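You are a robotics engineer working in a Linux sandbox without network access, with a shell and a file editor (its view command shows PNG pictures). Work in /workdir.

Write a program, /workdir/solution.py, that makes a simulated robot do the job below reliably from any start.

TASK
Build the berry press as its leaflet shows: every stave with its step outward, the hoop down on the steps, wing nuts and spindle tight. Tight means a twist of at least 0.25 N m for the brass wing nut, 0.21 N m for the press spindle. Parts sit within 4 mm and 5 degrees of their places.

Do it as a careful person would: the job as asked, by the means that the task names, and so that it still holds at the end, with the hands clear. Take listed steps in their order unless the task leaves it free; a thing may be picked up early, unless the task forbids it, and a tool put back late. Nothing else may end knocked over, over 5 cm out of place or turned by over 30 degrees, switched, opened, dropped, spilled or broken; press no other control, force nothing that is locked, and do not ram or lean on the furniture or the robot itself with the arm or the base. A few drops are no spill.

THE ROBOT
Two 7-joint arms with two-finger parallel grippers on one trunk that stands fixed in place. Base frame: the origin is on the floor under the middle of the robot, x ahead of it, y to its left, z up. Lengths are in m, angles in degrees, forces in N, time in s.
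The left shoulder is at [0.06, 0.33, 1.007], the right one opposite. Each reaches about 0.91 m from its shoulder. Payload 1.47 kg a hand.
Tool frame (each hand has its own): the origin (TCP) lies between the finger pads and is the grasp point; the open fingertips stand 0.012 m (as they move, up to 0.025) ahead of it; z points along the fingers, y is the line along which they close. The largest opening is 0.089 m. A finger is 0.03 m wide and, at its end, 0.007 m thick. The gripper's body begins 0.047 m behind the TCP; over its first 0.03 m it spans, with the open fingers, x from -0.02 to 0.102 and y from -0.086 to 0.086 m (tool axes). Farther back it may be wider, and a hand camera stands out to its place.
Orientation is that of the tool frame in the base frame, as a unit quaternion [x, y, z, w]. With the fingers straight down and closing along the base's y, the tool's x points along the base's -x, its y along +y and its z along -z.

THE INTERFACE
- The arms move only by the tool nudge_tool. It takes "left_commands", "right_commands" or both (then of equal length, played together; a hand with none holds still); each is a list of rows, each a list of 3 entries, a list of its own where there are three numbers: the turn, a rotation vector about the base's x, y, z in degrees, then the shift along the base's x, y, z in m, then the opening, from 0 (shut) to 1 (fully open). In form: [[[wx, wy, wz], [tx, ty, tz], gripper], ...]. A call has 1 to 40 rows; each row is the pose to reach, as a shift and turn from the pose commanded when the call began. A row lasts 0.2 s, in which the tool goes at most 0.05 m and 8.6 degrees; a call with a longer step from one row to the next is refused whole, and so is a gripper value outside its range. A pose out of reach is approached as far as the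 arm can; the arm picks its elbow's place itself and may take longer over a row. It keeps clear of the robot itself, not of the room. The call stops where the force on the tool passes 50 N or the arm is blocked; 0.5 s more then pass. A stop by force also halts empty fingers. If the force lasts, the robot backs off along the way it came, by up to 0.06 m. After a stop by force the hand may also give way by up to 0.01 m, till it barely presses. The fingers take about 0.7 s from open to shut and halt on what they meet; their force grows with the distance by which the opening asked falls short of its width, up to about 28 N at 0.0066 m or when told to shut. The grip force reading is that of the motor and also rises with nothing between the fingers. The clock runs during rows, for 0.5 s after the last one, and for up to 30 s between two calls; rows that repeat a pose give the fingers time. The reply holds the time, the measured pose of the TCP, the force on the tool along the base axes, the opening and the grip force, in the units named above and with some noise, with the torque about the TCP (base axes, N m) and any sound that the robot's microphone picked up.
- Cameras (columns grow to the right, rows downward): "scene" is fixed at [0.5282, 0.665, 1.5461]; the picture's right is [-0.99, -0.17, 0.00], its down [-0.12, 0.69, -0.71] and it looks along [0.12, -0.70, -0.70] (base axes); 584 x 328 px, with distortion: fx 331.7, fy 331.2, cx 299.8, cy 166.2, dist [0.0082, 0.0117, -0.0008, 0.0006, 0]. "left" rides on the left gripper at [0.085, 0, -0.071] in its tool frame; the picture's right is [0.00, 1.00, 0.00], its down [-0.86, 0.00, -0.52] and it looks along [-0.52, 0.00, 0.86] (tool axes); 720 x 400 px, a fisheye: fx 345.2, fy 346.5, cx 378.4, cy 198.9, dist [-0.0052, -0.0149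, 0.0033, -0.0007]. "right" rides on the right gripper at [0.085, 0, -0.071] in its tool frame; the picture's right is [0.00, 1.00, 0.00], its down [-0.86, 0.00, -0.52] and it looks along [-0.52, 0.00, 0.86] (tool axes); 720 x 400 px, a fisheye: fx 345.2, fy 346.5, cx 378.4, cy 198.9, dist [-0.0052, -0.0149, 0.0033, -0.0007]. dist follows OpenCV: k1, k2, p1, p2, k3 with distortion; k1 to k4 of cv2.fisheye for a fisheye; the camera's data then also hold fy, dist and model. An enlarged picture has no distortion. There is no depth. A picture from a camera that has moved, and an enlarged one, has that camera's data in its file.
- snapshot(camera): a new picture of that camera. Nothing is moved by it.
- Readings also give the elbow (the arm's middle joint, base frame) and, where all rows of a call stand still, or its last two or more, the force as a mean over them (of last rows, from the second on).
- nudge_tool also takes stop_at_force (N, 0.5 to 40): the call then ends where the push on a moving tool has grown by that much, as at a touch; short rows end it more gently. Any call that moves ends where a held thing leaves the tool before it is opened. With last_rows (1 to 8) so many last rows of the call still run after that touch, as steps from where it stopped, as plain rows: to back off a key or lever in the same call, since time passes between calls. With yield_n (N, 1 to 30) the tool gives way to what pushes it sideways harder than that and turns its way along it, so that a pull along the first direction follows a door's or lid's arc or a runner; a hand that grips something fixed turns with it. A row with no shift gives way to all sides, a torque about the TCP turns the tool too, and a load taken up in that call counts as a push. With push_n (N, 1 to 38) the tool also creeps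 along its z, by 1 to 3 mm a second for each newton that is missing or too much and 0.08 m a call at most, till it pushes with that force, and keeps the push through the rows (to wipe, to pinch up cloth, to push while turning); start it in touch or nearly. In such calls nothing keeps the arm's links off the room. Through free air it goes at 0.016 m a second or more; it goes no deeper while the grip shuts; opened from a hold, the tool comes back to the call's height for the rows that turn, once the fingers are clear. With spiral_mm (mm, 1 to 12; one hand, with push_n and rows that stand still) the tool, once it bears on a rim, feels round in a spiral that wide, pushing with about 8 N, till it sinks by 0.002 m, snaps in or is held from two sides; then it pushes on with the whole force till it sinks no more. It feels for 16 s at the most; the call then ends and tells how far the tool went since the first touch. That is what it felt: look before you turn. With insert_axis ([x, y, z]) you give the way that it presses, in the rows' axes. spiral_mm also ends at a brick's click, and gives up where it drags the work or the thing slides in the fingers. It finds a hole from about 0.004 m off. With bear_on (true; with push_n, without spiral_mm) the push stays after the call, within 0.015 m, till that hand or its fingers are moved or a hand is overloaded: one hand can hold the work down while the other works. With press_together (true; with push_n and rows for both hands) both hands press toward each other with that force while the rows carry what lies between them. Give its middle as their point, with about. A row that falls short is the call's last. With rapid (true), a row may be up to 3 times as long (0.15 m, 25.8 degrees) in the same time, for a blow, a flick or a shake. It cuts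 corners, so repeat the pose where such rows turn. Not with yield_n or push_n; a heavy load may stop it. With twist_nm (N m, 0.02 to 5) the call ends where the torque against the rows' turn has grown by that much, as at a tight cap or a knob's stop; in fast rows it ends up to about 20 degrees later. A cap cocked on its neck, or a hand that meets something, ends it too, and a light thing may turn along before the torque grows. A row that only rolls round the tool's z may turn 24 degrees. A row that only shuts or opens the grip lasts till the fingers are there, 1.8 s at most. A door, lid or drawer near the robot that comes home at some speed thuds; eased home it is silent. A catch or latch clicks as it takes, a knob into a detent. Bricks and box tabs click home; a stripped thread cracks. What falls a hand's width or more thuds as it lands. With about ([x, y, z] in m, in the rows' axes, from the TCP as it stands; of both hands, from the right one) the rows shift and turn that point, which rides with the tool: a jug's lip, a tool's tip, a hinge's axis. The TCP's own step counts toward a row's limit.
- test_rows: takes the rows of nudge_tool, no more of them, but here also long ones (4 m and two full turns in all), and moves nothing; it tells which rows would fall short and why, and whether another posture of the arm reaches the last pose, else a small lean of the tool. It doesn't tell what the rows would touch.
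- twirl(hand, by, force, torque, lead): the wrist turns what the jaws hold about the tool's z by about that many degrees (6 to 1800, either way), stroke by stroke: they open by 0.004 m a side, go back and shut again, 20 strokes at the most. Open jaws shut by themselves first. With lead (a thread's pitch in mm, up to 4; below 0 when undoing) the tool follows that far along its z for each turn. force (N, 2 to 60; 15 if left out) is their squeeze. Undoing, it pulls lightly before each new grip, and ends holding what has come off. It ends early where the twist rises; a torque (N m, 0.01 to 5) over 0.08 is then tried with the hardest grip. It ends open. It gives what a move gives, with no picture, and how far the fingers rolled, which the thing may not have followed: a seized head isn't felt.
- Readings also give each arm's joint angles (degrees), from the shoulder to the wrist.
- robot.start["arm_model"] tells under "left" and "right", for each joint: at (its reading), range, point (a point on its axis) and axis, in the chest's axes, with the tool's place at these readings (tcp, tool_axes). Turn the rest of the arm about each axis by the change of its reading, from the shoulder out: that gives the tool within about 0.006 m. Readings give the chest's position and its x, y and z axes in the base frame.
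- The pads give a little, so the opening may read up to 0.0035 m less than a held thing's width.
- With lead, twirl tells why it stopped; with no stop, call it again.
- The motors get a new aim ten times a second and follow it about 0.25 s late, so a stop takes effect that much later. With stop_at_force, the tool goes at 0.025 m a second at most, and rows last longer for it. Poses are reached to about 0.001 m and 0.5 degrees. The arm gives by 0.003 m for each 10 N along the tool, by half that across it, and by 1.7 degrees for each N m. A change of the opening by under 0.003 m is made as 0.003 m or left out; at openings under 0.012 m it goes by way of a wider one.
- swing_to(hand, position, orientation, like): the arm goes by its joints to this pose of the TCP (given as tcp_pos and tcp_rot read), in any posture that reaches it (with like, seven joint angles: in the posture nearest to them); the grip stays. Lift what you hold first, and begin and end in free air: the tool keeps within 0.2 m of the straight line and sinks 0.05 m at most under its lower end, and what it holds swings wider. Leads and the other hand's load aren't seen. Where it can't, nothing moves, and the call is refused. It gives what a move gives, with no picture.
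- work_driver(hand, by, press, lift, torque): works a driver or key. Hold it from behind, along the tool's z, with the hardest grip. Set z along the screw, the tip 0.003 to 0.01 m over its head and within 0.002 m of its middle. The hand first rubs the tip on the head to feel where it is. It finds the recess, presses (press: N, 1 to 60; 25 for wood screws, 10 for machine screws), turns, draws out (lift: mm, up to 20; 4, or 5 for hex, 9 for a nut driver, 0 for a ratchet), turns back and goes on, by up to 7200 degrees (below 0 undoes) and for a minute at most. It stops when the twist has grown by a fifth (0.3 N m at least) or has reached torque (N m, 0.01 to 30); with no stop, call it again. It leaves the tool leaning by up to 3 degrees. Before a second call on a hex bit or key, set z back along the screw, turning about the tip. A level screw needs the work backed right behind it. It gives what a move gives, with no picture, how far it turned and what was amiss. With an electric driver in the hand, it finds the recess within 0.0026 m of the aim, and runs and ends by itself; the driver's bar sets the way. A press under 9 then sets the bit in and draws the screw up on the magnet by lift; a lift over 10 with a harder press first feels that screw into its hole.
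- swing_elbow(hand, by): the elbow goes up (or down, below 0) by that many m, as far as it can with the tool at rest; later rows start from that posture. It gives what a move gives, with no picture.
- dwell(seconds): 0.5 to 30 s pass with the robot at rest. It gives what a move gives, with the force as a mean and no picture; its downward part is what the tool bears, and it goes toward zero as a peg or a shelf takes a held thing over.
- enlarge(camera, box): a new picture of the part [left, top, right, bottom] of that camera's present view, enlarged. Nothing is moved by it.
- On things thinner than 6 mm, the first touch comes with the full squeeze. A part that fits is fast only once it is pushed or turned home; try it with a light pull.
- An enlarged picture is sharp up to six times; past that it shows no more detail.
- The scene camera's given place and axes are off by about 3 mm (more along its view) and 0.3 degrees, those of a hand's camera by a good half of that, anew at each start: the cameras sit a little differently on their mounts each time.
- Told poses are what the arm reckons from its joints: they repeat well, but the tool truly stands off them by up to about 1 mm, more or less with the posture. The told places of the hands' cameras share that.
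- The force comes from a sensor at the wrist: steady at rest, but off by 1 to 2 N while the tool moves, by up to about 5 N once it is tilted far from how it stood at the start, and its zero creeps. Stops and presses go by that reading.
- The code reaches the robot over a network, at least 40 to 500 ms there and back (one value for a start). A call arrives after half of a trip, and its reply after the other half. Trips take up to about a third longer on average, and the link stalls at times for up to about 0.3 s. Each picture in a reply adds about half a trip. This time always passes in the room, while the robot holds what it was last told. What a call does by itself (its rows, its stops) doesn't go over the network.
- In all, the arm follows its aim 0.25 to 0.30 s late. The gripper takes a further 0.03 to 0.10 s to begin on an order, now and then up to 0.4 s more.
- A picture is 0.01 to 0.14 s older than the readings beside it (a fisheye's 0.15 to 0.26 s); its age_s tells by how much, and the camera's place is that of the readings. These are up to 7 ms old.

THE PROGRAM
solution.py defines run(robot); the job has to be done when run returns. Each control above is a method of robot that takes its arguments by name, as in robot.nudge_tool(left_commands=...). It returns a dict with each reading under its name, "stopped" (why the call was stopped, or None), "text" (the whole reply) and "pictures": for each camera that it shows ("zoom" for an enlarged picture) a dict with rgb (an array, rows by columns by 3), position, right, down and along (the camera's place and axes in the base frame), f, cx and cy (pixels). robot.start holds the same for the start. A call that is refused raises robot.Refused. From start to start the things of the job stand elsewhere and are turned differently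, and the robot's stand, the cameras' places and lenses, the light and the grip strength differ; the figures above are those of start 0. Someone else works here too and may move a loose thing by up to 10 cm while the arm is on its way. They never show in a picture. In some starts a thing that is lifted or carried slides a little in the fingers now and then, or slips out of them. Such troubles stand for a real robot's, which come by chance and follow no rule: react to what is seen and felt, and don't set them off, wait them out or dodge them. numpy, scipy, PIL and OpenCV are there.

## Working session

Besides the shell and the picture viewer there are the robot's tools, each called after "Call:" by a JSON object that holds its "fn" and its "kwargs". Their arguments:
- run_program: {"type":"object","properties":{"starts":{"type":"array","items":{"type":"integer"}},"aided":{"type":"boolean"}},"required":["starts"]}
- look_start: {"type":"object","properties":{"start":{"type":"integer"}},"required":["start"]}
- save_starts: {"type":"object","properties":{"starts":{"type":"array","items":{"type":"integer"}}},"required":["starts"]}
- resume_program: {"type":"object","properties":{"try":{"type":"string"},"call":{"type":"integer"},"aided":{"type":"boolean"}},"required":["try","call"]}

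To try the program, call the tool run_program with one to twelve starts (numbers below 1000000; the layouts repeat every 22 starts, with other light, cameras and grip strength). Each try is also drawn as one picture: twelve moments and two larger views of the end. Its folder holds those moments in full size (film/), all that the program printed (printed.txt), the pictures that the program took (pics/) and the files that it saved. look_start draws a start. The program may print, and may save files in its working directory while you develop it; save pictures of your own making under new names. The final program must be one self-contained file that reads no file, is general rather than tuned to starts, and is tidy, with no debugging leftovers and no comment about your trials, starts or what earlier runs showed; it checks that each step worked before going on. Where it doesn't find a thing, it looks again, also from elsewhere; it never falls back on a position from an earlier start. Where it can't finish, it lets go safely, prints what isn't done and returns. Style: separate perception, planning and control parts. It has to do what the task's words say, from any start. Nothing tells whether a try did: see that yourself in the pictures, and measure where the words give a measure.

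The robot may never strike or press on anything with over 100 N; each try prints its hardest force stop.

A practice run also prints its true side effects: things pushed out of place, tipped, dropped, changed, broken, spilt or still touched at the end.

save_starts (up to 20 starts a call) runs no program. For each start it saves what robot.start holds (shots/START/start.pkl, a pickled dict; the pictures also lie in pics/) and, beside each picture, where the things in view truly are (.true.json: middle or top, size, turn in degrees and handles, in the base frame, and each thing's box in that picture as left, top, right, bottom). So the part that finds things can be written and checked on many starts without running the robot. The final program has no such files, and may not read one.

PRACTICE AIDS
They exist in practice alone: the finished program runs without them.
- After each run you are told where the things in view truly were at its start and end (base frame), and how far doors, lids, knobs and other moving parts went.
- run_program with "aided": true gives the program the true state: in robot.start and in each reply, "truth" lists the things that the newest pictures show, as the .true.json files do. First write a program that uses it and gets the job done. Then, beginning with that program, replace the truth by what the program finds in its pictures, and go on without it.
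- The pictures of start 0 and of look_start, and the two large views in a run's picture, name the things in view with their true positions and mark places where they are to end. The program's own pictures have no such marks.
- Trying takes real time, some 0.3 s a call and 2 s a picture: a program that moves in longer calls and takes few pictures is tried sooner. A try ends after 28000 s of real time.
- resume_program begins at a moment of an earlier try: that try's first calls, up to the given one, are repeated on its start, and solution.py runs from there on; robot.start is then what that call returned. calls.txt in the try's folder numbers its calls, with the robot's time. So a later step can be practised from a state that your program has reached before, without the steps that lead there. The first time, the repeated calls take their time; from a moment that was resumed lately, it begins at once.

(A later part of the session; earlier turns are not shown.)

```bash
cd /workdir && cat dev/dry.py dev/trace.py dev/ed.py build.sh && cat src/40_arm.py && sed -n '/^def refit/,$p' src/32_search.py | head -150
```

```text
"""planner-only dry run: python dev/dry.py LAYOUT..."""
import glob,sys,pickle,time,traceback,os
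for f in sorted(glob.glob('/workdir/src/[1-9]*.py')): exec(compile(open(f).read(),f,'exec'))
KINDS={k.name:k for k in (PAN,STAVE,RACK,HOOP,PLATE,TUBE,BOARD,BEAM,NUT,SPINDLE)}
def tilt(p): return round(angle_between(p[:3,2],-Z))
OUT=[]
def print(*a): OUT.append('\n  !!'+' '.join(map(str,a))[:90])
def put(h,p,q=None):
    r=h.readings; r[h.side+'_tcp_pos']=p[:3,3]; r[h.side+'_tcp_rot']=Rotation.from_matrix(p[:3,:3]).as_quat(); h.aim=p
    if q is not None: r[h.side+'_joint angles']=q
    if h.load: h.load.pose=p@h.hold
def play(h,poses,**o):
    for p in poses:
        q=h.arm.posture(p,h.reading('joint angles')[6]); put(h,p,q and q.joints)
        if q is None: OUT.append('UNREACH')
    h.readings[h.side+'_opening']=h.width or W[0]
W=[0]; Hand.play=play; Hand.look=lambda *a:None; Hand.swing=lambda h,q:(put(h,h.arm.pose(q),q),OUT.append('swing'))
_feel=Hand.feel; Hand.feel=lambda h,t,f,beyond=0:_feel(h,t,f)
refit=lambda *a:1; Bench.watch=lambda *a:None; Bench.measure=lambda *a:True
def fit_seated(t,place,*a): t.pose=frame(place[:3,3],t.pose[:3,1],Z); return 1
Hand.screw=lambda *a:True
def locate(b,part,place):
    hand=min((h for h in b.hands if not h.load),key=lambda h:norm(place-h.arm.shoulder)); b.views_over(b.use(hand.arm),[(max(place[0],.46),place[1])])
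Bench.locate=locate
_g=Handler.grasp
def grasp(s,part,t):
    W[0]=t.grasp.width; own=hand_points(t.grasp.width,t.grasp.opening); R=s.bench.relief(part)
    if t.cost>4 or part.kind is PAN or s.ferrying: OUT.append('%s:%s%.1f/%d>%d/r%d,%d%s'%('F-'*s.ferrying+part.kind.name[:3],'LR'[t.arm.sign<0],t.cost,tilt(t.start@t.grasp.tool),tilt(t.end@t.grasp.tool),*(R.clearance(apply(p@t.grasp.tool,own)) for p in(t.start,t.end)),'/w%d'%(t.grasp.width*1000)*(t.grasp.width!=part.kind.grips[0][2])))
    return _g(s,part,t)
Handler.grasp=grasp
_fe=Handler.ferry; Handler.ferrying=0; Handler.ATTEMPTS=4
def ferry(s,*a):
    s.ferrying=1
    try: _fe(s,*a)
    finally: s.ferrying=0
Handler.ferry=ferry
class R: Refused=KeyError
def dry(L,edit=None,first=0):
    R.start={'chest position':[0,0,1.007],'pictures':{'left':1,'right':1}}
    for s in('left','right'): R.start.update({s+'_tcp_pos':[0,0,0],s+'_tcp_rot':[0,0,0,1],s+'_opening':.0888,s+'_ft_force':[0,0,0]})
    A=Assembly(R); b=A.bench; th,inl,h=pickle.load(open(f'/workdir/tmp/W_{L:02d}.pkl','rb')); b.ground=Ground.__new__(Ground); b.ground.inland,b.ground.heights=inl,h
    b.things=[Thing(KINDS[n],p) for n,p in th]; b.take_stock=lambda:None
    for h in b.hands: p=b.rest_pose(h); put(h,p,h.arm.posture(p).joints)
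    if edit: edit(A)
    t0=time.process_time(); OUT.clear()
    try: A.build(); A.withdraw()
    except (Setback,Impasse) as e: print('FAILED',e,A.seats[0].name)
    except Exception: traceback.print_exc()
    sys.stdout.write('L%d %ds pan%s rod%d %s\n'%(L,time.process_time()-t0,(*(b.pan.pose[:2,3]*1000).astype(int).tolist(),int(heading(b.pan.pose[:3,0]))),1000*max(min(norm((r-a.shoulder)[:2]) for a in b.arms) for r in apply(b.pan.pose,RODS)),' '.join(k for k,_ in itertools.groupby(OUT)))); sys.stdout.flush()
    return A
if __name__=='__main__' and 'dry' in sys.argv[0]:
    for L in sys.argv[1:]: dry(int(L))
import pickle,time,traceback,os,builtins
def _f(a,n=1): return ' '.join('%.*f'%(n,x) for x in np.ravel(a))
def _p(p): return '(%s y%.1f t%.1f)'%(_f(p[:3,3]*1000),heading(p[:3,0]),min(angle_between(p[:3,2],Z),angle_between(p[:3,2],-Z)))
_N=[0,0,0]; _T0=time.time(); _LOG=open('log.txt','w'); A=[None]
def log(*a): builtins.print(*a,file=_LOG,flush=True)
def print(*a):
    log('!! PRINT',_N[0],*a)
    if A[0].bench.ground: save('print')
_call=Hand.call
def call(self,control,**a):
    old=self.readings.get('truth'); r=_call(self,control,**a); _N[0]+=1
    if control=='enlarge' and _N[2]: self.readings['truth']=(old or [])+(r.get('truth') or [])
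    _N[2]=control=='enlarge'
    o={k:v for k,v in a.items() if 'commands' not in k and k not in('hand','camera','position','orientation','like','insert_axis')}
    n=len(a.get(self.side+'_commands',[])); E=''
    if n and not r['stopped'] and set(o)<={'stop_at_force'}:
        w,t,_=a[self.side+'_commands'][-1]; e=(self.pose-displaced(self.aim,w,t))[:3,3]*1000
        if norm(e)>2: E='e '+_f(e)
        if norm(e)>3.5 and norm(self.reading('ft_force'))<6: E+=' SHORT J '+_f(self.reading('joint angles'),0)
    if control=='enlarge': log('#%d look'%_N[0],self.side[0],a['box'])
    else: log('#%d t%.0f'%(_N[0],r['t']),control[:5],self.side[0],n,o or '',_p(self.pose),'F',_f(self.reading('ft_force')),'M',_f(self.reading('moment'),2),'w%.1f'%(self.reading('opening')*1000),'j7 %.0f'%self.reading('joint angles')[6],E+(' TANGLED '+_f(self.reading('joint angles'),0))*bool(self.tangled),(r['stopped'] or '').split('): ')[-1][:45])
    txt=' | '.join(l for l in r['text'].split('\n') if l.strip() and not l.startswith(('left_','right_','chest','t:','stopped in','truth')) and 'joints allow' not in l and 'mean' not in l)
    if txt and control!='enlarge': log('   TEXT',txt[:400])
    return r
Hand.call=call
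def overlay(view,things,others):
    im=view.rgb[:,:,::-1].copy()
    for t in things:
        for u in view.project(apply(t.pose,t.shape.points[view.edges_of(t,others)])): cv2.circle(im,tuple(np.round(u*16).astype(int)),14,(0,255,0),-1,cv2.LINE_AA,4)
    return im
def truth_of(t):
    tr=[x for x in A[0].bench.hands[0].readings.get('truth') or [] if t.kind.name in x['name']]
    if not tr: return ''
    x=min(tr,key=lambda x:norm(t.middle-x['centre']))
    return 'TRUTH d '+_f((t.middle-x['centre'])*1000)+' dyaw %.1f tilt %s'%(wrapped(heading(t.pose[:3,0])-x.get('yaw',0),t.kind.period or 1e-3),x.get('tilt'))
def traced(f,name,which,view):
    def g(*a,**k):
        t=which(a); before=t.pose; r=f(*a,**k); v=view(a)
        if _N[1]: return r
        log('   ',name,t.kind.name,_p(t.pose),'moved',_f((t.middle-apply(before,t.shape.middle))*1000),'rot',_f(rotation_between(before,t.pose)),'score %.2f'%r,_f([agreement(t,[w],A[0].bench.things) for w in v],2)*(len(v)>1),truth_of(t))
        cv2.imwrite('o%03d_%s.jpg'%(_N[0],name),np.hstack([overlay(w,[t]+[A[0].bench.pan]*(k>0),A[0].bench.things) for k,w in enumerate(v)]),[1,80]); return r
    return g
refit=traced(refit,'refit',lambda a:a[0],lambda a:a[1]); fit_held=traced(fit_held,'held',lambda a:a[0],lambda a:a[3]); fit_seated=traced(fit_seated,'seated',lambda a:a[0],lambda a:a[3])
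Bench.register=traced(Bench.register,'register',lambda a:a[0].pan,lambda a:[a[1]])
_align=align
def align(v,t,o):
    b=v.pose; r=_align(v,t,o); log('    align pan moved',_f((apply(b@inverse(v.pose),t.middle)-t.middle)*1000),'rot',_f(rotation_between(v.pose,b),2),'score %.2f'%r); return r
_track=track
def track(search,movable,things,wanted):
    old={t:t.middle for t in movable}; _N[1]=1; r=_track(search,movable,things,wanted); _N[1]=0
    for t in movable:
        if t is wanted or norm(t.middle-old[t])>.004: log('    TRACK',t.kind.name,'*'*(t is wanted),_p(t.pose),'moved',_f((t.middle-old[t])*1000),'like %.2f'%t.likeness,truth_of(t))
    cv2.imwrite('o%03d_track.jpg'%_N[0],np.hstack([overlay(v,movable,things) for v in search.views[:2]]),[1,80]); return r
KINDS={k.name:k for k in (PAN,STAVE,RACK,HOOP,PLATE,TUBE,BOARD,BEAM,NUT,SPINDLE)}
def save(tag=''):
    b=A[0].bench
    pickle.dump(([(t.kind.name,t.pose,t in b.built) for t in b.things],b.ground.inland.astype(np.float16),b.ground.heights.astype(np.float32),[(h.mount,h.width,b.things.index(h.load) if h.load else None,h.hold) for h in b.hands]),open('s%03d.pkl'%_N[0],'wb'))
    if tag!='print': log('== SAVE',_N[0],tag,'real %.0f cpu %.0f'%(time.time()-_T0,time.process_time()))
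def restore(b,blob,n):
    import base64,zlib
    th,inl,h,hs=pickle.loads(zlib.decompress(base64.b85decode(blob))); b.ground=Ground.__new__(Ground); b.ground.inland,b.ground.heights=inl.astype(float),h
    b.things=[Thing(KINDS[k],p) for k,p,_ in th]; b.built={t:inverse(th[0][1])@t.pose for t,x in zip(b.things,th) if x[2]}
    for hand,(m,w,l,ho) in zip(b.hands,hs): hand.mount,hand.width,hand.load,hand.hold=m,w,None if l is None else b.things[l],ho
    _N[0]=n
_persist=Handler.persist
def persist(self,step,*a):
    if step.__name__=='lift_beam':
        save('survey'); log('FOUND',[(t.kind.name,_p(t.pose),round(t.likeness,2)) for t in self.bench.things if t.kind is not STAVE],'staves',_f([t.likeness for t in self.bench.loose(STAVE)],2))
    if 'STATE' in globals() and self.bench.built and not a: return
    _persist(self,step,*a); save(step.__name__+' '+(a[0].name if a else ''))
Handler.persist=persist
_init=Assembly.__init__
def init(self,robot):
    _init(self,robot); A[0]=self
    if 'STATE' in globals(): self.bench.take_stock=lambda:restore(self.bench,*STATE)
    if 'FIRST' in globals(): self.seats=self.seats[FIRST:]
Assembly.__init__=init
_run=run
def run(robot):
    try: _run(robot)
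    except Exception: log('!! '+traceback.format_exc())
    builtins.print(' '*3000)
import glob
def sub(old,new,count=1):
    hits=[f for f in sorted(glob.glob('/workdir/src/*.py')) if old in open(f).read()]
    assert len(hits)==1 and (count!=1 or open(hits[0]).read().count(old)==1),(hits,old)
    s=open(hits[0]).read(); open(hits[0],'w').write(s.replace(old,new))
def between(a,b,new):
    hits=[f for f in sorted(glob.glob('/workdir/src/*.py')) if a in open(f).read()]
    assert len(hits)==1,(hits,a)
    s=open(hits[0]).read(); assert s.count(a)==1,a; i=s.index(a); j=s.index(b,i+1) if b else len(s); open(hits[0],'w').write(s[:i]+new+s[j:])
#!/bin/bash
# usage: build.sh [extra files appended]
cd /workdir; cat src/[1-9]*.py "$@" > solution.py; python -c "import ast;ast.parse(open('/workdir/solution.py').read())"; wc -l solution.py
# ======================================================================================================================
# Planning
# ======================================================================================================================

def turns(axis, angles):
    """Rotation matrices about one axis."""
    return Rotation.from_rotvec(np.outer(angles, axis), degrees=True).as_matrix()


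def tool_pose(position, yaw=0.0, tilt=0.0):
    """Fingers down and the camera toward the given bearing; a tilt swings the fingers that way, too."""
    return shift(position) @ turn(Z * yaw) @ turn(-Y * tilt) @ turn(X * 180)


class Posture:
    def __init__(self, joints, strain, elbow, wrist):
        self.joints, self.strain, self.elbow, self.wrist = joints, strain, elbow, wrist


class Arm:
    """The kinematics of one arm."""

    UPPER = np.array([0.0525, 0, 0.293])
    FORE = np.array([-0.0775, 0, 0.3425])
    HAND = np.array([-0.076, 0, 0.2468])
    ROLLS = np.arange(-168.0, 169, 4)
    UNROLL = turns(Z, -ROLLS - 180)
    STRAIGHT = 22.9
    LEAST_BEND = 17

    def __init__(self, side, chest):
        self.sign = 1 if side == "left" else -1
        self.shoulder = np.asarray(chest) + [0.06, 0.33 * self.sign, 0]

    def pose(self, joints):
        """The tool pose at the given joint angles."""
        first, second, third, elbow, twist, nod, roll = (turn(Y * angle if k % 2 else -Z * self.sign * angle) for k, angle in enumerate(joints))
        wrist = shift(self.shoulder) @ first @ second @ third @ shift(self.UPPER) @ elbow @ shift(self.FORE)
        return wrist @ twist @ nod @ shift(self.HAND) @ roll @ turn(Z * 180)

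    def posture(self, pose, roll=None):
        """The easiest elbow-up posture for a tool pose, if need be with the last joint near `roll`; None if out of reach."""
        hands = pose[:3, :3] @ self.UNROLL
        reach = pose[:3, 3] - hands @ self.HAND - self.shoulder
        length, toward = norm(reach, axis=1), unit(reach)
        upper, fore = norm(self.UPPER), norm(self.FORE)
        bend = np.degrees(np.arccos(np.clip((length ** 2 - upper ** 2 - fore ** 2) / (2 * upper * fore), -1, 1)))
        if bend.max() < self.LEAST_BEND:
            return None
        unbend = turns(Y, -bend - self.STRAIGHT)
        sine, _, cosine = unit(unbend @ self.UPPER + self.FORE).T
        hinge = hands[:, :, 1]
        along = (hinge * toward).sum(1)
        across = unit(hinge - along[:, None] * toward)
        share = -cosine * along / (np.abs(sine) * np.sqrt(1 - along ** 2) + 1e-9)
        possible = (np.abs(share) < 1) & (bend > self.LEAST_BEND) & (bend < 145)
        if roll is not None:
            possible &= np.abs(-self.sign * self.ROLLS - roll) < 70
        best = None
        for branch in (-1, 1):
            swivel = share[:, None] * across + branch * np.sqrt(np.abs(1 - share ** 2))[:, None] * np.cross(toward, across)
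            forearm = cosine[:, None] * toward + np.abs(sine)[:, None] * swivel
            under = (toward - cosine[:, None] * forearm) / sine[:, None]
            elbow_axis = np.cross(forearm, under)
            twist = np.degrees(np.arctan2(-(hinge * under).sum(1), (hinge * elbow_axis).sum(1)))
            nod = np.degrees(np.arctan2(-(hands[:, :, 0] * forearm).sum(1), (hands[:, :, 2] * forearm).sum(1)))
            lean = np.degrees(np.arccos(np.clip((elbow_axis * unit(np.cross(Z, toward))).sum(1), -1, 1)))
            strain = ((lean / 50) ** 2 + (twist / 90) ** 2 + (self.ROLLS / 150) ** 4 + (20 / (bend + 1e-6)) ** 3
                      + (twist / 45) ** 2 * np.exp(-(nod / 20) ** 2) + 3 * ramp(nod, 25, 0))
            strain[~possible | (lean > 75) | (np.abs(twist) > 140) | (nod < -85) | (nod > 160)] = np.inf
            k = strain.argmin()
            if strain[k] < (best.strain if best else np.inf):
                upper_arm = np.column_stack([under[k], elbow_axis[k], forearm[k]]) @ unbend[k]
                joints = np.array([*self._shoulder_angles(upper_arm), bend[k] + self.STRAIGHT, twist[k], nod[k], self.ROLLS[k]])
                joints[::2] *= -self.sign
                best = Posture(joints, strain[k], self.shoulder + upper_arm @ self.UPPER, self.shoulder + reach[k])
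        return best

    def inward(self, pose):
        return unit((self.shoulder + 0.4 * X - pose[:3, 3]) * [1, 1, 0])

    def reaches(self, pose):
        return bool(self.posture(pose) or self.posture(shift(self.inward(pose) * 4 * MM) @ pose))

    def within_reach(self, pose):
        """The pose, drawn in toward the shoulder as far as it takes to reach it."""
        return next(filter(self.posture, (shift(self.inward(pose) * pull) @ pose for pull in np.arange(0, 0.3, 0.004))), pose)

    def leaned_into_reach(self, pose, depth):
        """The pose, leaned toward the shoulder about a point `depth` under it as far as it takes to reach it."""
        pivot, axis = shift(pose[:3, 3] - Z * depth), np.cross(Z, unit((self.shoulder - pose[:3, 3]) * [1, 1, 0]))
        return next(filter(self.posture, (pivot @ turn(axis * lean) @ inverse(pivot) @ pose for lean in np.arange(0, 20, 0.7))), pose)

    @staticmethod
    def _shoulder_angles(upper_arm):
        first, third = heading(upper_arm[:, 2]), heading(upper_arm[2] * [-1, 1, 0])
        second = angle_between(upper_arm[:, 2], Z)
        if abs(first) + abs(third) > 180:
            return wrapped(first + 180), -second, wrapped(third + 180)
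        return first, second, third


def easiest(arms, poses):
    """The arm, and the one of the tool poses, at which there is the least strain."""
    def strain(choice):
        postures = [choice[0].posture(lifted(choice[1], height)) for height in (0, 0.05)]
        return sum(posture.strain if posture else 100 for posture in postures)

    return min(itertools.product(arms, poses), key=strain)
```

```bash
cd /workdir && cat src/30_perception.py src/32_search.py
```

```text
# ======================================================================================================================
# Perception
# ======================================================================================================================

class Thing:
    """A shape with the pose at which it is believed to be."""

    def __init__(self, kind, pose, shape=None):
        self.kind, self.pose, self.shape = kind, pose, shape or kind.shape
        self.likeness = 0.0

    def at(self, pose):
        return Thing(self.kind, pose, self.shape)

    @property
    def middle(self):
        return apply(self.pose, self.shape.middle)


class View:
    """An enlarged (undistorted) picture. `mount` corrects the told camera pose; `fingers` hide part of it."""

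    def __init__(self, picture, mount, fingers=()):
        self.rgb = picture["rgb"]
        self.told = frame(picture["position"], picture["down"], picture["along"])
        self.pose = self.told @ mount
        self.focal = picture["f"]
        self.centre = np.array([picture["cx"], picture["cy"]]) - 0.5
        self.fingers = list(fingers)
        smooth = cv2.GaussianBlur(self.rgb.astype(np.float32), (0, 0), 0.8)
        self.tone = np.log(smooth + 0.25 * smooth.mean() + 1)

    @property
    def eye(self):
        return self.pose[:3, 3]

    def clear(self):
        """1 where the picture is not taken up by the fingers, else 0."""
        return self.beside(self.fingers, 4)

    def beside(self, things, margin):
        """1 where the picture is more than `margin` pixels away from the things, else 0."""
        mask = np.ones(self.rgb.shape[:2], np.uint8)
        for thing in things:
            for solid in thing.shape.solids:
                corners = apply(thing.pose, solid.corners)
                if ((corners - self.eye) @ self.pose[:3, 2]).min() > 10 * MM:
                    cv2.fillConvexPoly(mask, cv2.convexHull(self.project(corners).astype(np.int32)), 0)
        return cv2.erode(mask, None, iterations=margin)

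    def hues(self):
        """Logarithmic lightness against the whole picture, and redness and yellowness against the grey fingers."""
        red, green, blue = cv2.split(np.log(cv2.blur(self.rgb, (3, 3)).astype(np.float32) + 8))
        light, redness, yellowness = (red + green) / 2, red - green, green - blue
        grey = cv2.dilate(self.clear, None, iterations=14) == 0
        return light - np.median(light[self.clear > 0]), redness - np.median(redness[grey]), yellowness - np.median(yellowness[grey])

    def colours(self):
        """For each colour of the kit, how much each pixel looks like it, in per cent."""
        light, redness, yellowness = self.hues()
        brass = ramp(yellowness - redness, 0.25, 0.45) * ramp(redness, -0.22, -0.14)
        shares = {"red": ramp(redness - yellowness, 0.06, 0.2), "brass": brass,
                  "wood": ramp(yellowness, 0.08, 0.16) * ramp(redness + yellowness, 0.24, 0.34) * (1 - brass) * ramp(light, -0.9, -0.5),
                  "pale": ramp(light, 0.12, 0.28) * ramp(yellowness, 0.1, 0.18),
                  "steel": ramp(np.abs(redness + 0.05) + np.abs(yellowness + 0.04), 0.29, 0.15) * ramp(light, -0.6, -0.1),
                  "black": ramp(light, -0.1, -0.45) * ramp(np.abs(redness - yellowness), 0.3, 0.15)}
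        return {colour: (100 * share).astype(np.uint8) for colour, share in shares.items()}

    def project(self, points):
        local = apply(inverse(self.pose), points)
        return local[..., :2] / np.maximum(local[..., 2:], 1e-3) * self.focal + self.centre

    def covers(self, pixels, border=4):
        return ((pixels >= border) & (pixels < np.array(self.rgb.shape[1::-1]) - border)).all(-1)

    def hidden(self, points, things, margin=0.7 * MM):
        hidden = np.zeros(len(points), bool)
        middles, radii = np.reshape([thing.middle for thing in things], (-1, 3)), np.array([thing.shape.radius for thing in things])
        for thing in itertools.compress(things, in_line(middles, radii + margin, points, self.eye).any(1)):
            back = inverse(thing.pose)
            hidden |= thing.shape.hides(apply(back, points), apply(back, self.eye), margin)
        return hidden

    def edges_of(self, thing, others):
        """Indices of the thing's edge points that this picture shows."""
        index = thing.shape.outline(apply(inverse(thing.pose), self.eye))
        points = apply(thing.pose, thing.shape.points[index])
        end_on = np.abs((unit(points - self.eye) * (thing.shape.tangents[index] @ thing.pose[:3, :3].T)).sum(1)) > 0.985
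        others = [other for other in [*others, *self.fingers] if other is not thing]
        return index[self.covers(self.project(points)) & ~end_on & ~self.hidden(points, others)]


def sample_image(image, pixels):
    pixels = pixels.astype(np.float32)
    return cv2.remap(image, pixels[..., 0], pixels[..., 1], cv2.INTER_LINEAR, borderMode=cv2.BORDER_REPLICATE)


class EdgeMatch:
    """For each visible edge point of a thing, the strongest picture edges within reach across it."""

    CHOICES = 4
    FAINTEST = 0.022

    def __init__(self, view, thing, others, reach):
        self.view = view
        index = view.edges_of(thing, others)
        self.points = thing.shape.points[index]
        if not len(index):
            return
        points = apply(thing.pose, self.points)
        pixels = view.project(points)
        along = unit(view.project(points + MM * thing.shape.tangents[index] @ thing.pose[:3, :3].T) - pixels)
        self.across = along[:, ::-1] * [1, -1]
        self.scale = view.focal / max(50 * MM, np.median((points - view.eye) @ view.pose[:3, 2]))
        half = int(max(3, reach * self.scale)) + 2
        offsets = np.arange(-half, half + 1.0)
        line = pixels[:, None] + offsets[:, None] * self.across[:, None]
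        profile = np.mean([sample_image(view.tone, line + step * along[:, None]) for step in (-3, -1.5, 0, 1.5, 3)], 0)
        slope = norm(profile[:, 2:] - profile[:, :-2], axis=2) / 2
        before, here, after = slope[:, :-2], slope[:, 1:-1], slope[:, 2:]
        peak = np.where((here > before) & (here >= after) & (here > self.FAINTEST), here, 0)
        place = offsets[2:-2] + 0.5 * (before - after) / np.minimum(before - 2 * here + after, -1e-9)
        best = np.argsort(-peak, axis=1)[:, :self.CHOICES]
        peak = np.take_along_axis(peak, best, 1)
        self.strength = peak / (peak + 0.08)
        self.places = np.where(peak > 0, np.take_along_axis(place, best, 1), 0) + (pixels * self.across).sum(1)[:, None]

    def misses(self, pose, width):
        """Signed distance from each point to its likeliest edge, and how far that edge can be trusted."""
        here = (self.view.project(apply(pose, self.points)) * self.across).sum(1)
        miss = (self.places - here[:, None]) / self.scale
        trust = self.strength * np.exp(-0.5 * (miss / max(width, 0.7 / self.scale)) ** 2)
        best = np.arange(len(miss)), trust.argmax(1)
        return miss[best], trust[best]

    def gradient(self, pose):
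        """The points in the base frame, and the direction in which moving each lessens its miss."""
        points = apply(pose, self.points)
        local = apply(inverse(self.view.pose), points)
        sideways = np.column_stack([self.across, -(self.across * local[:, :2]).sum(1) / local[:, 2]])
        return points, sideways * (self.view.focal / self.scale / local[:, 2:]) @ self.view.pose[:3, :3].T


def match_edges(thing, views, others, reach):
    matches = [EdgeMatch(view, thing, others, reach) for view in views]
    return [match for match in matches if len(match.points)]


def agreement(thing, views, others=(), width=0.5 * MM):
    """How well the pictures bear out the thing's edges, from 0 to 1."""
    trust = [match.misses(thing.pose, width)[1] for match in match_edges(thing, views, others, 3 * width)]
    return float(np.minimum(np.concatenate(trust) / 0.5, 1).mean()) if sum(map(len, trust)) > 15 else 0.0


def fit_pose(thing, views, others=(), reach=4 * MM, slack=(10, 10, 10, 10, 10, 10), pivot=None, finest=0.25 * MM):
    """Moves the thing till its edges lie on those in the pictures; returns their agreement.

    `slack` tells how far it may be off: in millimetres along, then in degrees about, the axes of the pivot.
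    """
    pivot = shift(thing.middle) if pivot is None else pivot
    start = inverse(pivot) @ thing.pose
    stiffness = np.diag(1 / np.concatenate([np.array(slack[:3]) * MM, np.radians(slack[3:])]) ** 2)
    change = np.zeros(6)
    width = reach / 2
    while True:
        matches = match_edges(thing, views, others, 2.5 * width)
        for _ in range(6):
            curvature, pull = stiffness.copy(), -stiffness @ change
            for match in matches:
                miss, trust = match.misses(thing.pose, width)
                points, gradient = match.gradient(thing.pose)
                lever = np.cross(points - apply(pivot, change[:3]), gradient)
                jacobian = np.hstack([gradient @ pivot[:3, :3], lever @ pivot[:3, :3]])
                weighted = jacobian.T * trust / (4 * width) ** 2
                curvature += weighted @ jacobian
                pull += weighted @ miss
            change += np.linalg.solve(curvature, pull)
            thing.pose = pivot @ shift(change[:3]) @ turn(np.degrees(change[3:])) @ start
        if width <= finest * 1.01:
            return agreement(thing, views, others)
        width = max(finest, width / 2)


def best_fit(thing, poses, views, others, slack, pivot=None):
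    """Fits the thing from the most promising of many poses; returns its agreement with the pictures."""
    others = [other for other in others if other is not thing]
    trials = sorted(map(thing.at, poses), key=lambda trial: -agreement(trial, views, others, 1.5 * MM))[:4]
    scores = [fit_pose(trial, views, others, 4 * MM, slack, pivot) for trial in trials]
    thing.pose = trials[np.argmax(scores)].pose
    return max(scores)


def refit(thing, views, others):
    """Corrects the pose of a thing at rest; returns its agreement with the pictures."""
    pose = lifted(thing.pose, max(0, TABLE - apply(thing.pose, thing.shape.corners)[:, 2].min()))
    rolls = np.arange(-12, 13, 4) if thing.kind.period else np.zeros(1)
    if abs(pose[2, 2]) > 0.9995:
        return best_fit(thing, [pose @ turn(Z * roll) for roll in rolls], views, others, (4, 4, 0.5, 0.2, 0.2, 4))
    pitched = [displaced(pose, pitch * np.cross(Z, pose[:3, 2]), 0) for pitch in (0, -4, 4)]
    return best_fit(thing, [pose @ turn(2 * Z * roll) for pose in pitched for roll in rolls], views, others, (4, 4, 1.5, 5, 5, 5))


def pinched(shape, hold):
    """A pose in the tool frame, shifted so that the pads meet the shape evenly, and the width between them."""
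    x, y, z = apply(hold, shape.skin).T
    y = y[(np.abs(x) < 15 * MM) & (np.abs(z) < 24 * MM) & (np.abs(y) < 30 * MM)]
    return (shift(-Y * (y.min() + y.max()) / 2) @ hold, np.ptp(y)) if len(y) else (hold, np.inf)


def fit_held(thing, tool, opening, views, others):
    """Corrects the pose of a thing between the fingers, in which it may have slid or swung; returns its agreement."""
    pads, hold = shift(Z * 0.015), inverse(tool) @ thing.pose
    score = fit_pose(thing, views, others, 3 * MM, (0.5, 0.3, 2, 0.3, 1, 0.3), tool @ pads)
    if min(agreement(thing, [view], others) for view in views) > 0.75:
        return score
    slides = [length * unit(-tool[2, :3] * [1, 0, 1]) + X * aside for length, aside, _ in box(range(-6, 34, 3), (-4, 0, 4), [0]) * MM]
    swings = [*(Y * angle for angle in (0, -30, -18, -10, -4, 4, 10, 18, 30)), X * 6, X * -6]
    holds = [pinched(thing.shape, pads @ turn(swing) @ shift(slide) @ inverse(pads) @ hold) for slide in slides for swing in swings]
    poses = [thing.pose, *(tool @ hold for hold, width in holds if abs(width - opening) < 6.5 * MM)]
    moved = thing.at(thing.pose)
    rival = best_fit(moved, poses, views, [other for other in others if other is not thing], (3, 2, 3, 3, 5, 1), tool @ pads)
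    if rival > score + 0.05:
        thing.pose, score = moved.pose, rival
    return score


def fit_seated(thing, place, leeway, views, others):
    """Finds a thing that has settled in its place or up to `leeway` above it, maybe turned; returns its agreement."""
    base = frame(place[:3, 3], thing.pose[:3, 1], Z)
    yaws = range(0, 180, 12) if thing.kind in THREADS else [0]
    poses = [lifted(base, height) @ turn(Z * yaw) for height in np.arange(0, leeway, 4 * MM) for yaw in yaws]
    if thing.kind is HOOP:
        poses += [lifted(base, 1.3 * MM * lean) @ turn(bearing(angle) * lean) for lean in (4, 8) for angle in range(0, 360, 45)]
    lean = 0.4 if thing.kind in THREADS else 1
    return best_fit(thing, poses, views, others, (0.6, 0.6, 2, lean, lean, 6), place)


def align(view, landmark, others):
    """Corrects the pose of a view so that it shows a landmark where that is known to be; returns their agreement."""
    seen = landmark.at(landmark.pose)
    poses = [shift(view.pose[:3, :3] @ offset) @ landmark.pose for offset in box((-3, 0, 3), (-3, 0, 3), [0]) * MM]
    score = best_fit(seen, poses, [view], [other for other in others if other is not landmark], (3, 3, 0.5, 0.1, 0.1, 0.2),
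                     frame(landmark.middle, view.pose[:3, 1], view.pose[:3, 2]))
    view.pose = landmark.pose @ inverse(seen.pose) @ view.pose
    return score


def camera_mount(views):
    """The correction to the told pose of a hand's camera, from where the open fingers show in its views."""
    told = inverse(views[0].fingers[0].pose) @ views[0].told
    views = [copy.copy(view) for view in views]
    for view in views:
        view.pose, view.fingers = told, []
    tips = Thing(None, np.eye(4), fingertips_shape())
    fit_pose(tips, views, reach=6 * MM, slack=(5, 5, 5, 0.05, 0.05, 0.05), finest=0.15 * MM)
    return inverse(tips.pose @ told) @ told


class Patch:
    """A rectangle of the table, divided into square cells."""

    def __init__(self, low, high, cell):
        self.low, self.cell = np.array(low[:2], float), cell
        self.size = tuple(2 * np.ceil((np.array(high[:2]) - self.low) / cell / 2).astype(int))

    def points(self, z):
        cells = np.moveaxis(np.indices(self.size), 0, -1)
        return np.dstack([self.low + cells * self.cell, np.full(self.size, z)])

    def cells(self, points):
        cells = np.clip(np.rint((points[..., :2] - self.low) / self.cell), 0, np.array(self.size) - 1).astype(int)
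        return cells[..., 0], cells[..., 1]

    def flattened(self, view, image, z):
        """An image of the view as it would lie on the level z."""
        back = inverse(view.pose)
        plane = np.column_stack([back[:3, 1] * self.cell, back[:3, 0] * self.cell, apply(back, [*self.low, z])])
        lens = np.array([[view.focal, 0, view.centre[0]], [0, view.focal, view.centre[1]], [0, 0, 1]])
        return cv2.warpPerspective(image, lens @ plane, self.size[::-1], flags=cv2.INTER_LINEAR | cv2.WARP_INVERSE_MAP)
< truncated lines 282-285 >
...es and their colours over the views, each at its own height."""

    DIRECTIONS = 8
    LAYER = 3 * MM
    BORDER = 76

    def __init__(self, views, low, high, ground=None):
        self.views, self.patch = views, Patch(np.maximum(low[:2], WORK_AREA[0]), high, MM)
        self.on_table = ground.inland[ground.PATCH.cells(self.patch.points(0)[::2, ::2])] > 0 if ground else True
        self.layers = {}

    def _mean(self, measure, level):
        """A measure of the views, averaged over those that show each spot of a level, in cells of 2 mm."""
        total, count = 0, 0.3
        for view in self.views:
            flatten = functools.partial(self.patch.flattened, view, z=TABLE + level * self.LAYER)
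            seen = cv2.erode(flatten(view.clear), None, iterations=2)[::2, ::2]
            total += np.array([cv2.dilate(image, None)[::2, ::2] * seen for image in measure(view, flatten)])
            count += seen.astype(np.float32)
        return np.pad(total / count, ((0, 0), (self.BORDER,) * 2, (self.BORDER,) * 2))

    def _edges(self, level):
        def directed(view, flatten):
            tone = flatten(view.tone)
            dx, dy = (cv2.Sobel(tone, cv2.CV_32F, *order, scale=1 / 8) for order in ((0, 1), (1, 0)))
            doubled = [cv2.transform(product, np.ones((1, 3))) for product in (dx * dx - dy * dy, 2 * dx * dy)]
            power = cv2.magnitude(*doubled)
            direction = np.rint(cv2.phase(*doubled) * self.DIRECTIONS / (2 * np.pi)).astype(np.uint8) % self.DIRECTIONS
            strength = power / (power + 0.04 ** 2)
            return [strength * (direction == k) for k in range(self.DIRECTIONS)]

        if level not in self.layers:
            edges = self._mean(directed, level)
            edges = np.maximum(edges, 0.7 * np.maximum(np.roll(edges, 1, 0), np.roll(edges, -1, 0)))
            self.layers[level] = np.rint(100 * edges - 60 * edges.mean(0)).astype(np.int8)
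        return self.layers[level]

    def _colour(self, colour, level):
        return self._mean(lambda view, flatten: [flatten(view.colours[colour]).astype(np.float32)], level)[0].astype(np.int8)

    def _levels(self, points, coarseness=1):
        return np.rint((points[:, 2] - TABLE) / self.LAYER / coarseness).astype(int) * coarseness

    def _slide(self, images, points, yaw):
        rows, columns = np.array(self.patch.size) // 2
        total = np.zeros((rows, columns), np.int16)
        for image, (row, column, _) in zip(images, np.rint(apply(turn(Z * yaw), points) / (2 * MM)).astype(int) + self.BORDER):
            total += image[row:row + rows, column:column + columns]
        return total / np.float32(100 * len(points))

    def guesses(self, kind, rest, count):
        """The likeliest poses, with scores, of a part that rests in the given way."""
        shape = kind.shape
        index = shape.outline(apply(inverse(rest), [0.003, 0.002, 3]))
        index = index[np.abs(shape.tangents[index] @ rest[2, :3]) < 0.7]
        index = np.random.default_rng(0).permutation(index)[:90]
        points, normals = apply(rest, shape.points[index]), heading(rest[:3, :3] @ shape.tangents[index].T) + 90
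        edges = [self._edges(level) for level in self._levels(points)]
        colour_layer = functools.cache(self._colour)
        paint = [([colour_layer(colour, level) for level in self._levels(apply(rest, dots), 2)], apply(rest, dots))
                 for colour, dots in kind.paint]
        period = kind.period if abs(rest[2, 2]) > 0.99 else 360
        best, best_yaw = np.zeros((2, *np.array(self.patch.size) // 2), np.float32)
        for yaw in np.linspace(0, period, int(np.radians(period) * norm(points[:, :2], axis=1).max() / (5 * MM)) + 1, endpoint=False):
            directions = np.rint((normals + yaw) * self.DIRECTIONS / 180).astype(int) % self.DIRECTIONS
            score = self._slide([layer[direction] for layer, direction in zip(edges, directions)], points, yaw)
            for images, dots in paint:
                score *= self._slide(images, dots, yaw)
            best_yaw[score > best] = yaw
            best = np.maximum(best, score)
        peaks = np.argwhere((best == cv2.dilate(best, np.ones((7, 7)))) & (best > 0.03) & self.on_table)
        peaks = peaks[np.argsort(-best[tuple(peaks.T)])[:count]]
        return [(best[tuple(peak)], shift([*self.patch.low + 2 * MM * peak, 0]) @ turn(Z * best_yaw[tuple(peak)]) @ rest) for peak in peaks]

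    def find(self, kind, others, count=1, rests=None, heights=(0,)):
        """Up to `count` parts of a kind that are none of the other things, the surest first."""
        guesses = [guess for rest in rests or kind.rests for height in heights for guess in self.guesses(kind, lifted(rest, height), count + 5)]
        things = [Thing(kind, pose) for _, pose in sorted(guesses, key=lambda guess: -guess[0])]
        things = [thing for thing in things if not overlaps(thing, others)][:4 * count + 6]
        for thing in things:
            lean = 0.1 if thing.pose[2, 2] > 0.999 else 8
            fit_pose(thing, self.views, others, slack=(5, 5, 4, lean, lean, 8), finest=0.5 * MM)
            thing.likeness = likeness(thing, self.views, others)
        found = []
        for thing in surest_first(things):
            if thing.likeness > 0.12 and not overlaps(thing, found):
                found.append(thing)
        if not rests and kind in PARTS_LIST and kind is not PAN and sum(thing.likeness > SURE for thing in found) < count:
            found = [thing if thing.likeness > SURE else tumbled(thing, self.views, others) for thing in found[:count + 3]]
        return [thing for thing in surest_first(found) if thing.likeness > LEAST_LIKENESS][:count]


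LEAST_LIKENESS, SURE = 0.33, 0.55
LEAST_AGREEMENT = 0.5
WORK_AREA = (0.44, -0.6), (1.0, 0.52)


def surest_first(things):
    return sorted(things, key=lambda thing: -thing.likeness)


def overlaps(thing, others):
    """Whether a good part of the thing would lie inside the others."""
    points = apply(thing.pose, np.vstack([dots for _, dots in thing.kind.paint]))
    return any((other.shape.distance(apply(inverse(other.pose), points)) < 0).mean() > 0.3
               or other.kind is thing.kind and norm((other.middle - thing.middle)[:2]) < 14 * MM
               for other in others if other is not thing)


def likeness(thing, views, others):
    """How well the views bear out both the edges and the colours of a thing, from 0 to 1."""
    others = [other for other in others if other is not thing]
    shares = []
    for colour, points in thing.kind.paint:
        points, samples = apply(thing.pose, points), [[0]]
        for view in views:
            pixels = view.project(points)
            pixels = np.rint(pixels[view.covers(pixels) & ~view.hidden(points, [*others, *view.fingers])]).astype(int)
            samples.append(view.colours[colour][pixels[:, 1], pixels[:, 0]])
        shares.append(np.concatenate(samples).mean())
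    return agreement(thing, views, others, 0.7 * MM) * min(1, min(shares) / 80)


def tumbled(thing, views, others):
    """The best fit for a thing that may lean on something in any attitude; its colours narrow the attitudes down."""
    def colouring(attitudes, middles):
        shares = 1
        for (colour, dots), view in itertools.product(thing.kind.paint, views):
            points = (dots - thing.shape.middle) @ attitudes.transpose(0, 2, 1) + middles[:, None]
            shares *= 1 + sample_image(view.colours[colour], view.project(points)).mean(1) / 100
        return shares

    views = [view for view in views if view.covers(view.project(thing.middle))]
    chance, poses = np.random.default_rng(0), []
    for attitude in Rotation.from_quat(chance.normal(size=(150, 4))).as_matrix():
        middle = thing.middle
        for spread in (1, 0.5, 0.25, 0.15):
            attitudes = Rotation.from_rotvec(chance.normal(0, 20 * spread, (150, 3)), degrees=True).as_matrix() @ attitude
            middles = middle + chance.normal(0, 5 * MM * spread, (150, 3))
            k = np.argmax(colouring(attitudes, middles))
            attitude, middle = attitudes[k], middles[k]
        poses.append(frame(middle - attitude @ thing.shape.middle, attitude[:, 1], attitude[:, 2]))
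    trials = [thing.at(thing.pose) for _ in range(3)]
    for k, trial in enumerate(trials):
        best_fit(trial, poses[k::3], views, others, (5, 5, 5, 15, 15, 15))
        trial.likeness = likeness(trial, views, others)
    return surest_first([thing, *(trial for trial in trials if not overlaps(trial, others))])[0]


class Ground:
    """Where the table is, and how high the things on it stand that are no part of the kit."""

    PATCH = Patch((0.3, -0.75), (1.1, 0.65), 4 * MM)

    def __init__(self, views, things):
        seen, bare, white = np.zeros((3, *self.PATCH.size))
        kit = np.zeros(self.PATCH.size, np.uint8)
        for thing in things:
            kit[self.PATCH.cells(thing.middle)] = 1
        kit = self._filled(cv2.convexHull(cv2.findNonZero(kit)))
        for view in views:
            visible = self.PATCH.flattened(view, view.clear * view.beside(things, 9), TABLE) > 0
            hues = self.PATCH.flattened(view, cv2.blur(cv2.merge(view.hues()), (5, 5)), TABLE)
            if (visible & kit).any():
                light, redness, yellowness = cv2.split(hues - np.median(hues[visible & kit], 0))
                seen += visible
                bare += visible & (np.hypot(redness, yellowness) < 0.1) & (light > -0.9) & (light < 0.25)
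                white += visible & (light > 0.25) & (redness + yellowness < -0.2)
        wood = cv2.morphologyEx(((bare > 0.6 * seen) | kit).astype(np.uint8), cv2.MORPH_OPEN, disc(5))
        labels = cv2.connectedComponents(wood)[1]
        corners = cv2.boxPoints(cv2.minAreaRect(cv2.findNonZero(wood * (labels == np.bincount(labels[kit]).argmax()))))
        table = self._filled(np.rint(corners).astype(np.int32))
        self.inland = cv2.distanceTransform(table.astype(np.uint8), cv2.DIST_L2, 5) * self.PATCH.cell
        clutter = cv2.morphologyEx((bare < 0.2 * seen).astype(np.uint8) * table, cv2.MORPH_OPEN, disc(2))
        sheets = cv2.morphologyEx((white > 0.7 * seen).astype(np.uint8), cv2.MORPH_OPEN, disc(1))
        sheets = cv2.morphologyEx(cv2.morphologyEx(sheets, cv2.MORPH_CLOSE, disc(10)), cv2.MORPH_OPEN, np.ones((2, 15)))
        self.heights = TABLE + np.maximum(0.025 * clutter, self._leaning(sheets * cv2.dilate(table.astype(np.uint8), disc(8))))

    def _filled(self, corners):
        return cv2.fillConvexPoly(np.zeros(self.PATCH.size, np.uint8), corners, 1) > 0

    def _leaning(self, sheets):
        """Heights of leaflets that stand on their near edges and lean away from the robot."""
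        behind = np.cumsum(np.maximum.accumulate(sheets * (self.PATCH.points(0)[..., 0] > 0.65)), 0) * self.PATCH.cell
        return np.minimum(2.5 * behind, 0.27)

    def from_edge(self, points):
        """How far inside the table's edge the outermost of the points lies."""
        return self.inland[self.PATCH.cells(np.asarray(points))].min()


def staves_in(rack, views, others):
    """The staves that stand in a rack, each turned the way that its step shows."""
    staves = [Thing(STAVE, levelled(rack.pose) @ shift(slot)) for slot in RACK_SLOTS]
    for stave in staves * 2:
        around = [other for other in [*others, rack, *staves] if other is not stave]
        ways = [Thing(STAVE, stave.pose @ turn(Z * angle)) for angle in (0, 180)]
        for way in ways:
            fit_pose(way, views, around, 2 * MM, (1, 1, 0.5, 0.3, 0.3, 1), finest=0.5 * MM)
            way.likeness = likeness(way, views, around)
        best = surest_first(ways)[0]
        stave.pose, stave.likeness = best.pose, best.likeness
    return staves


def find_kit(views):
    """The things of the kit that overhead views show."""
    search, things = Search(views, *WORK_AREA), []
    for kind in (PAN, HOOP, PLATE, BEAM):
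        things += search.find(kind, things, rests=kind.rests[:1])
    racks = [(rack, staves_in(rack, views, things)) for rack in search.find(RACK, things, 3)]
    for rack, staves in sorted(racks, key=lambda pair: -sum(stave.likeness for stave in pair[1]))[:2]:
        things += [rack, *(stave for stave in staves if stave.likeness > LEAST_LIKENESS)]
    things += search.find(BOARD, things)
    things += search.find(TUBE, things, 2, TUBE.rests[:1], [BOARD_TOP])
    things += search.find(SPINDLE, things, heights=[0, 0.7 * BOARD_TOP])
    things += search.find(NUT, things, 2, heights=[0, BOARD_TOP])
    for kind, count in missing_from(things).items():
        things += search.find(kind, things, count, heights=[0, BOARD_TOP])
    return things


def missing_from(things):
    short = {kind: count - sum(thing.kind is kind for thing in things) for kind, count in PARTS_LIST.items()}
    return {kind: count for kind, count in short.items() if count > 0}


def well_shown(thing, views, others):
    """Whether one of the views would show most of a thing."""
    return any(len(view.edges_of(thing, others)) > 0.6 * len(thing.shape.outline(apply(inverse(thing.pose), view.eye))) for view in views)


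def track(search, movable, things, wanted):
    """Brings the wanted thing, and the other movable ones that a search's views show, up to date."""
    views, doubtful = search.views, []
    for thing in sorted(movable, key=lambda thing: thing.kind in PARTS_LIST):
        if thing is not wanted and not well_shown(thing, views, things):
            continue
        before = thing.pose
        thing.likeness = max(2 * refit(thing, views, things) - 0.9, likeness(thing, views, things))
        if thing.likeness < LEAST_LIKENESS:
            thing.pose = before
        if thing.kind not in PARTS_LIST:
            if thing.likeness < LEAST_LIKENESS:
                adopt(thing, search.find(thing.kind, [other for other in things if other is not thing]))
            for rider in (other for other in movable if other.kind in PARTS_LIST):
                if thing.shape.distance(apply(inverse(before) @ rider.pose, rider.shape.corners)).min() < 2 * MM:
                    rider.pose = thing.pose @ inverse(before) @ rider.pose
        elif thing.likeness < SURE:
            doubtful.append(thing)
    sure = [thing for thing in things if thing not in doubtful]
    for thing in surest_first(doubtful):
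        if thing is wanted or thing.likeness < LEAST_LIKENESS:
            adopt(thing, search.find(thing.kind, sure, rests=thing.kind.rests[:1], heights=[0, BOARD_TOP]))
            adopt(thing, search.find(thing.kind, sure, heights=[0, BOARD_TOP, RACK_TOP, PAN_TOP]))
        sure.append(thing)


def adopt(thing, finds):
    """Gives a thing the pose of a find that is clearly more like it."""
    for find in finds:
        if find.likeness > max(thing.likeness, LEAST_LIKENESS) + 0.1:
            thing.pose, thing.likeness = find.pose, find.likeness
```

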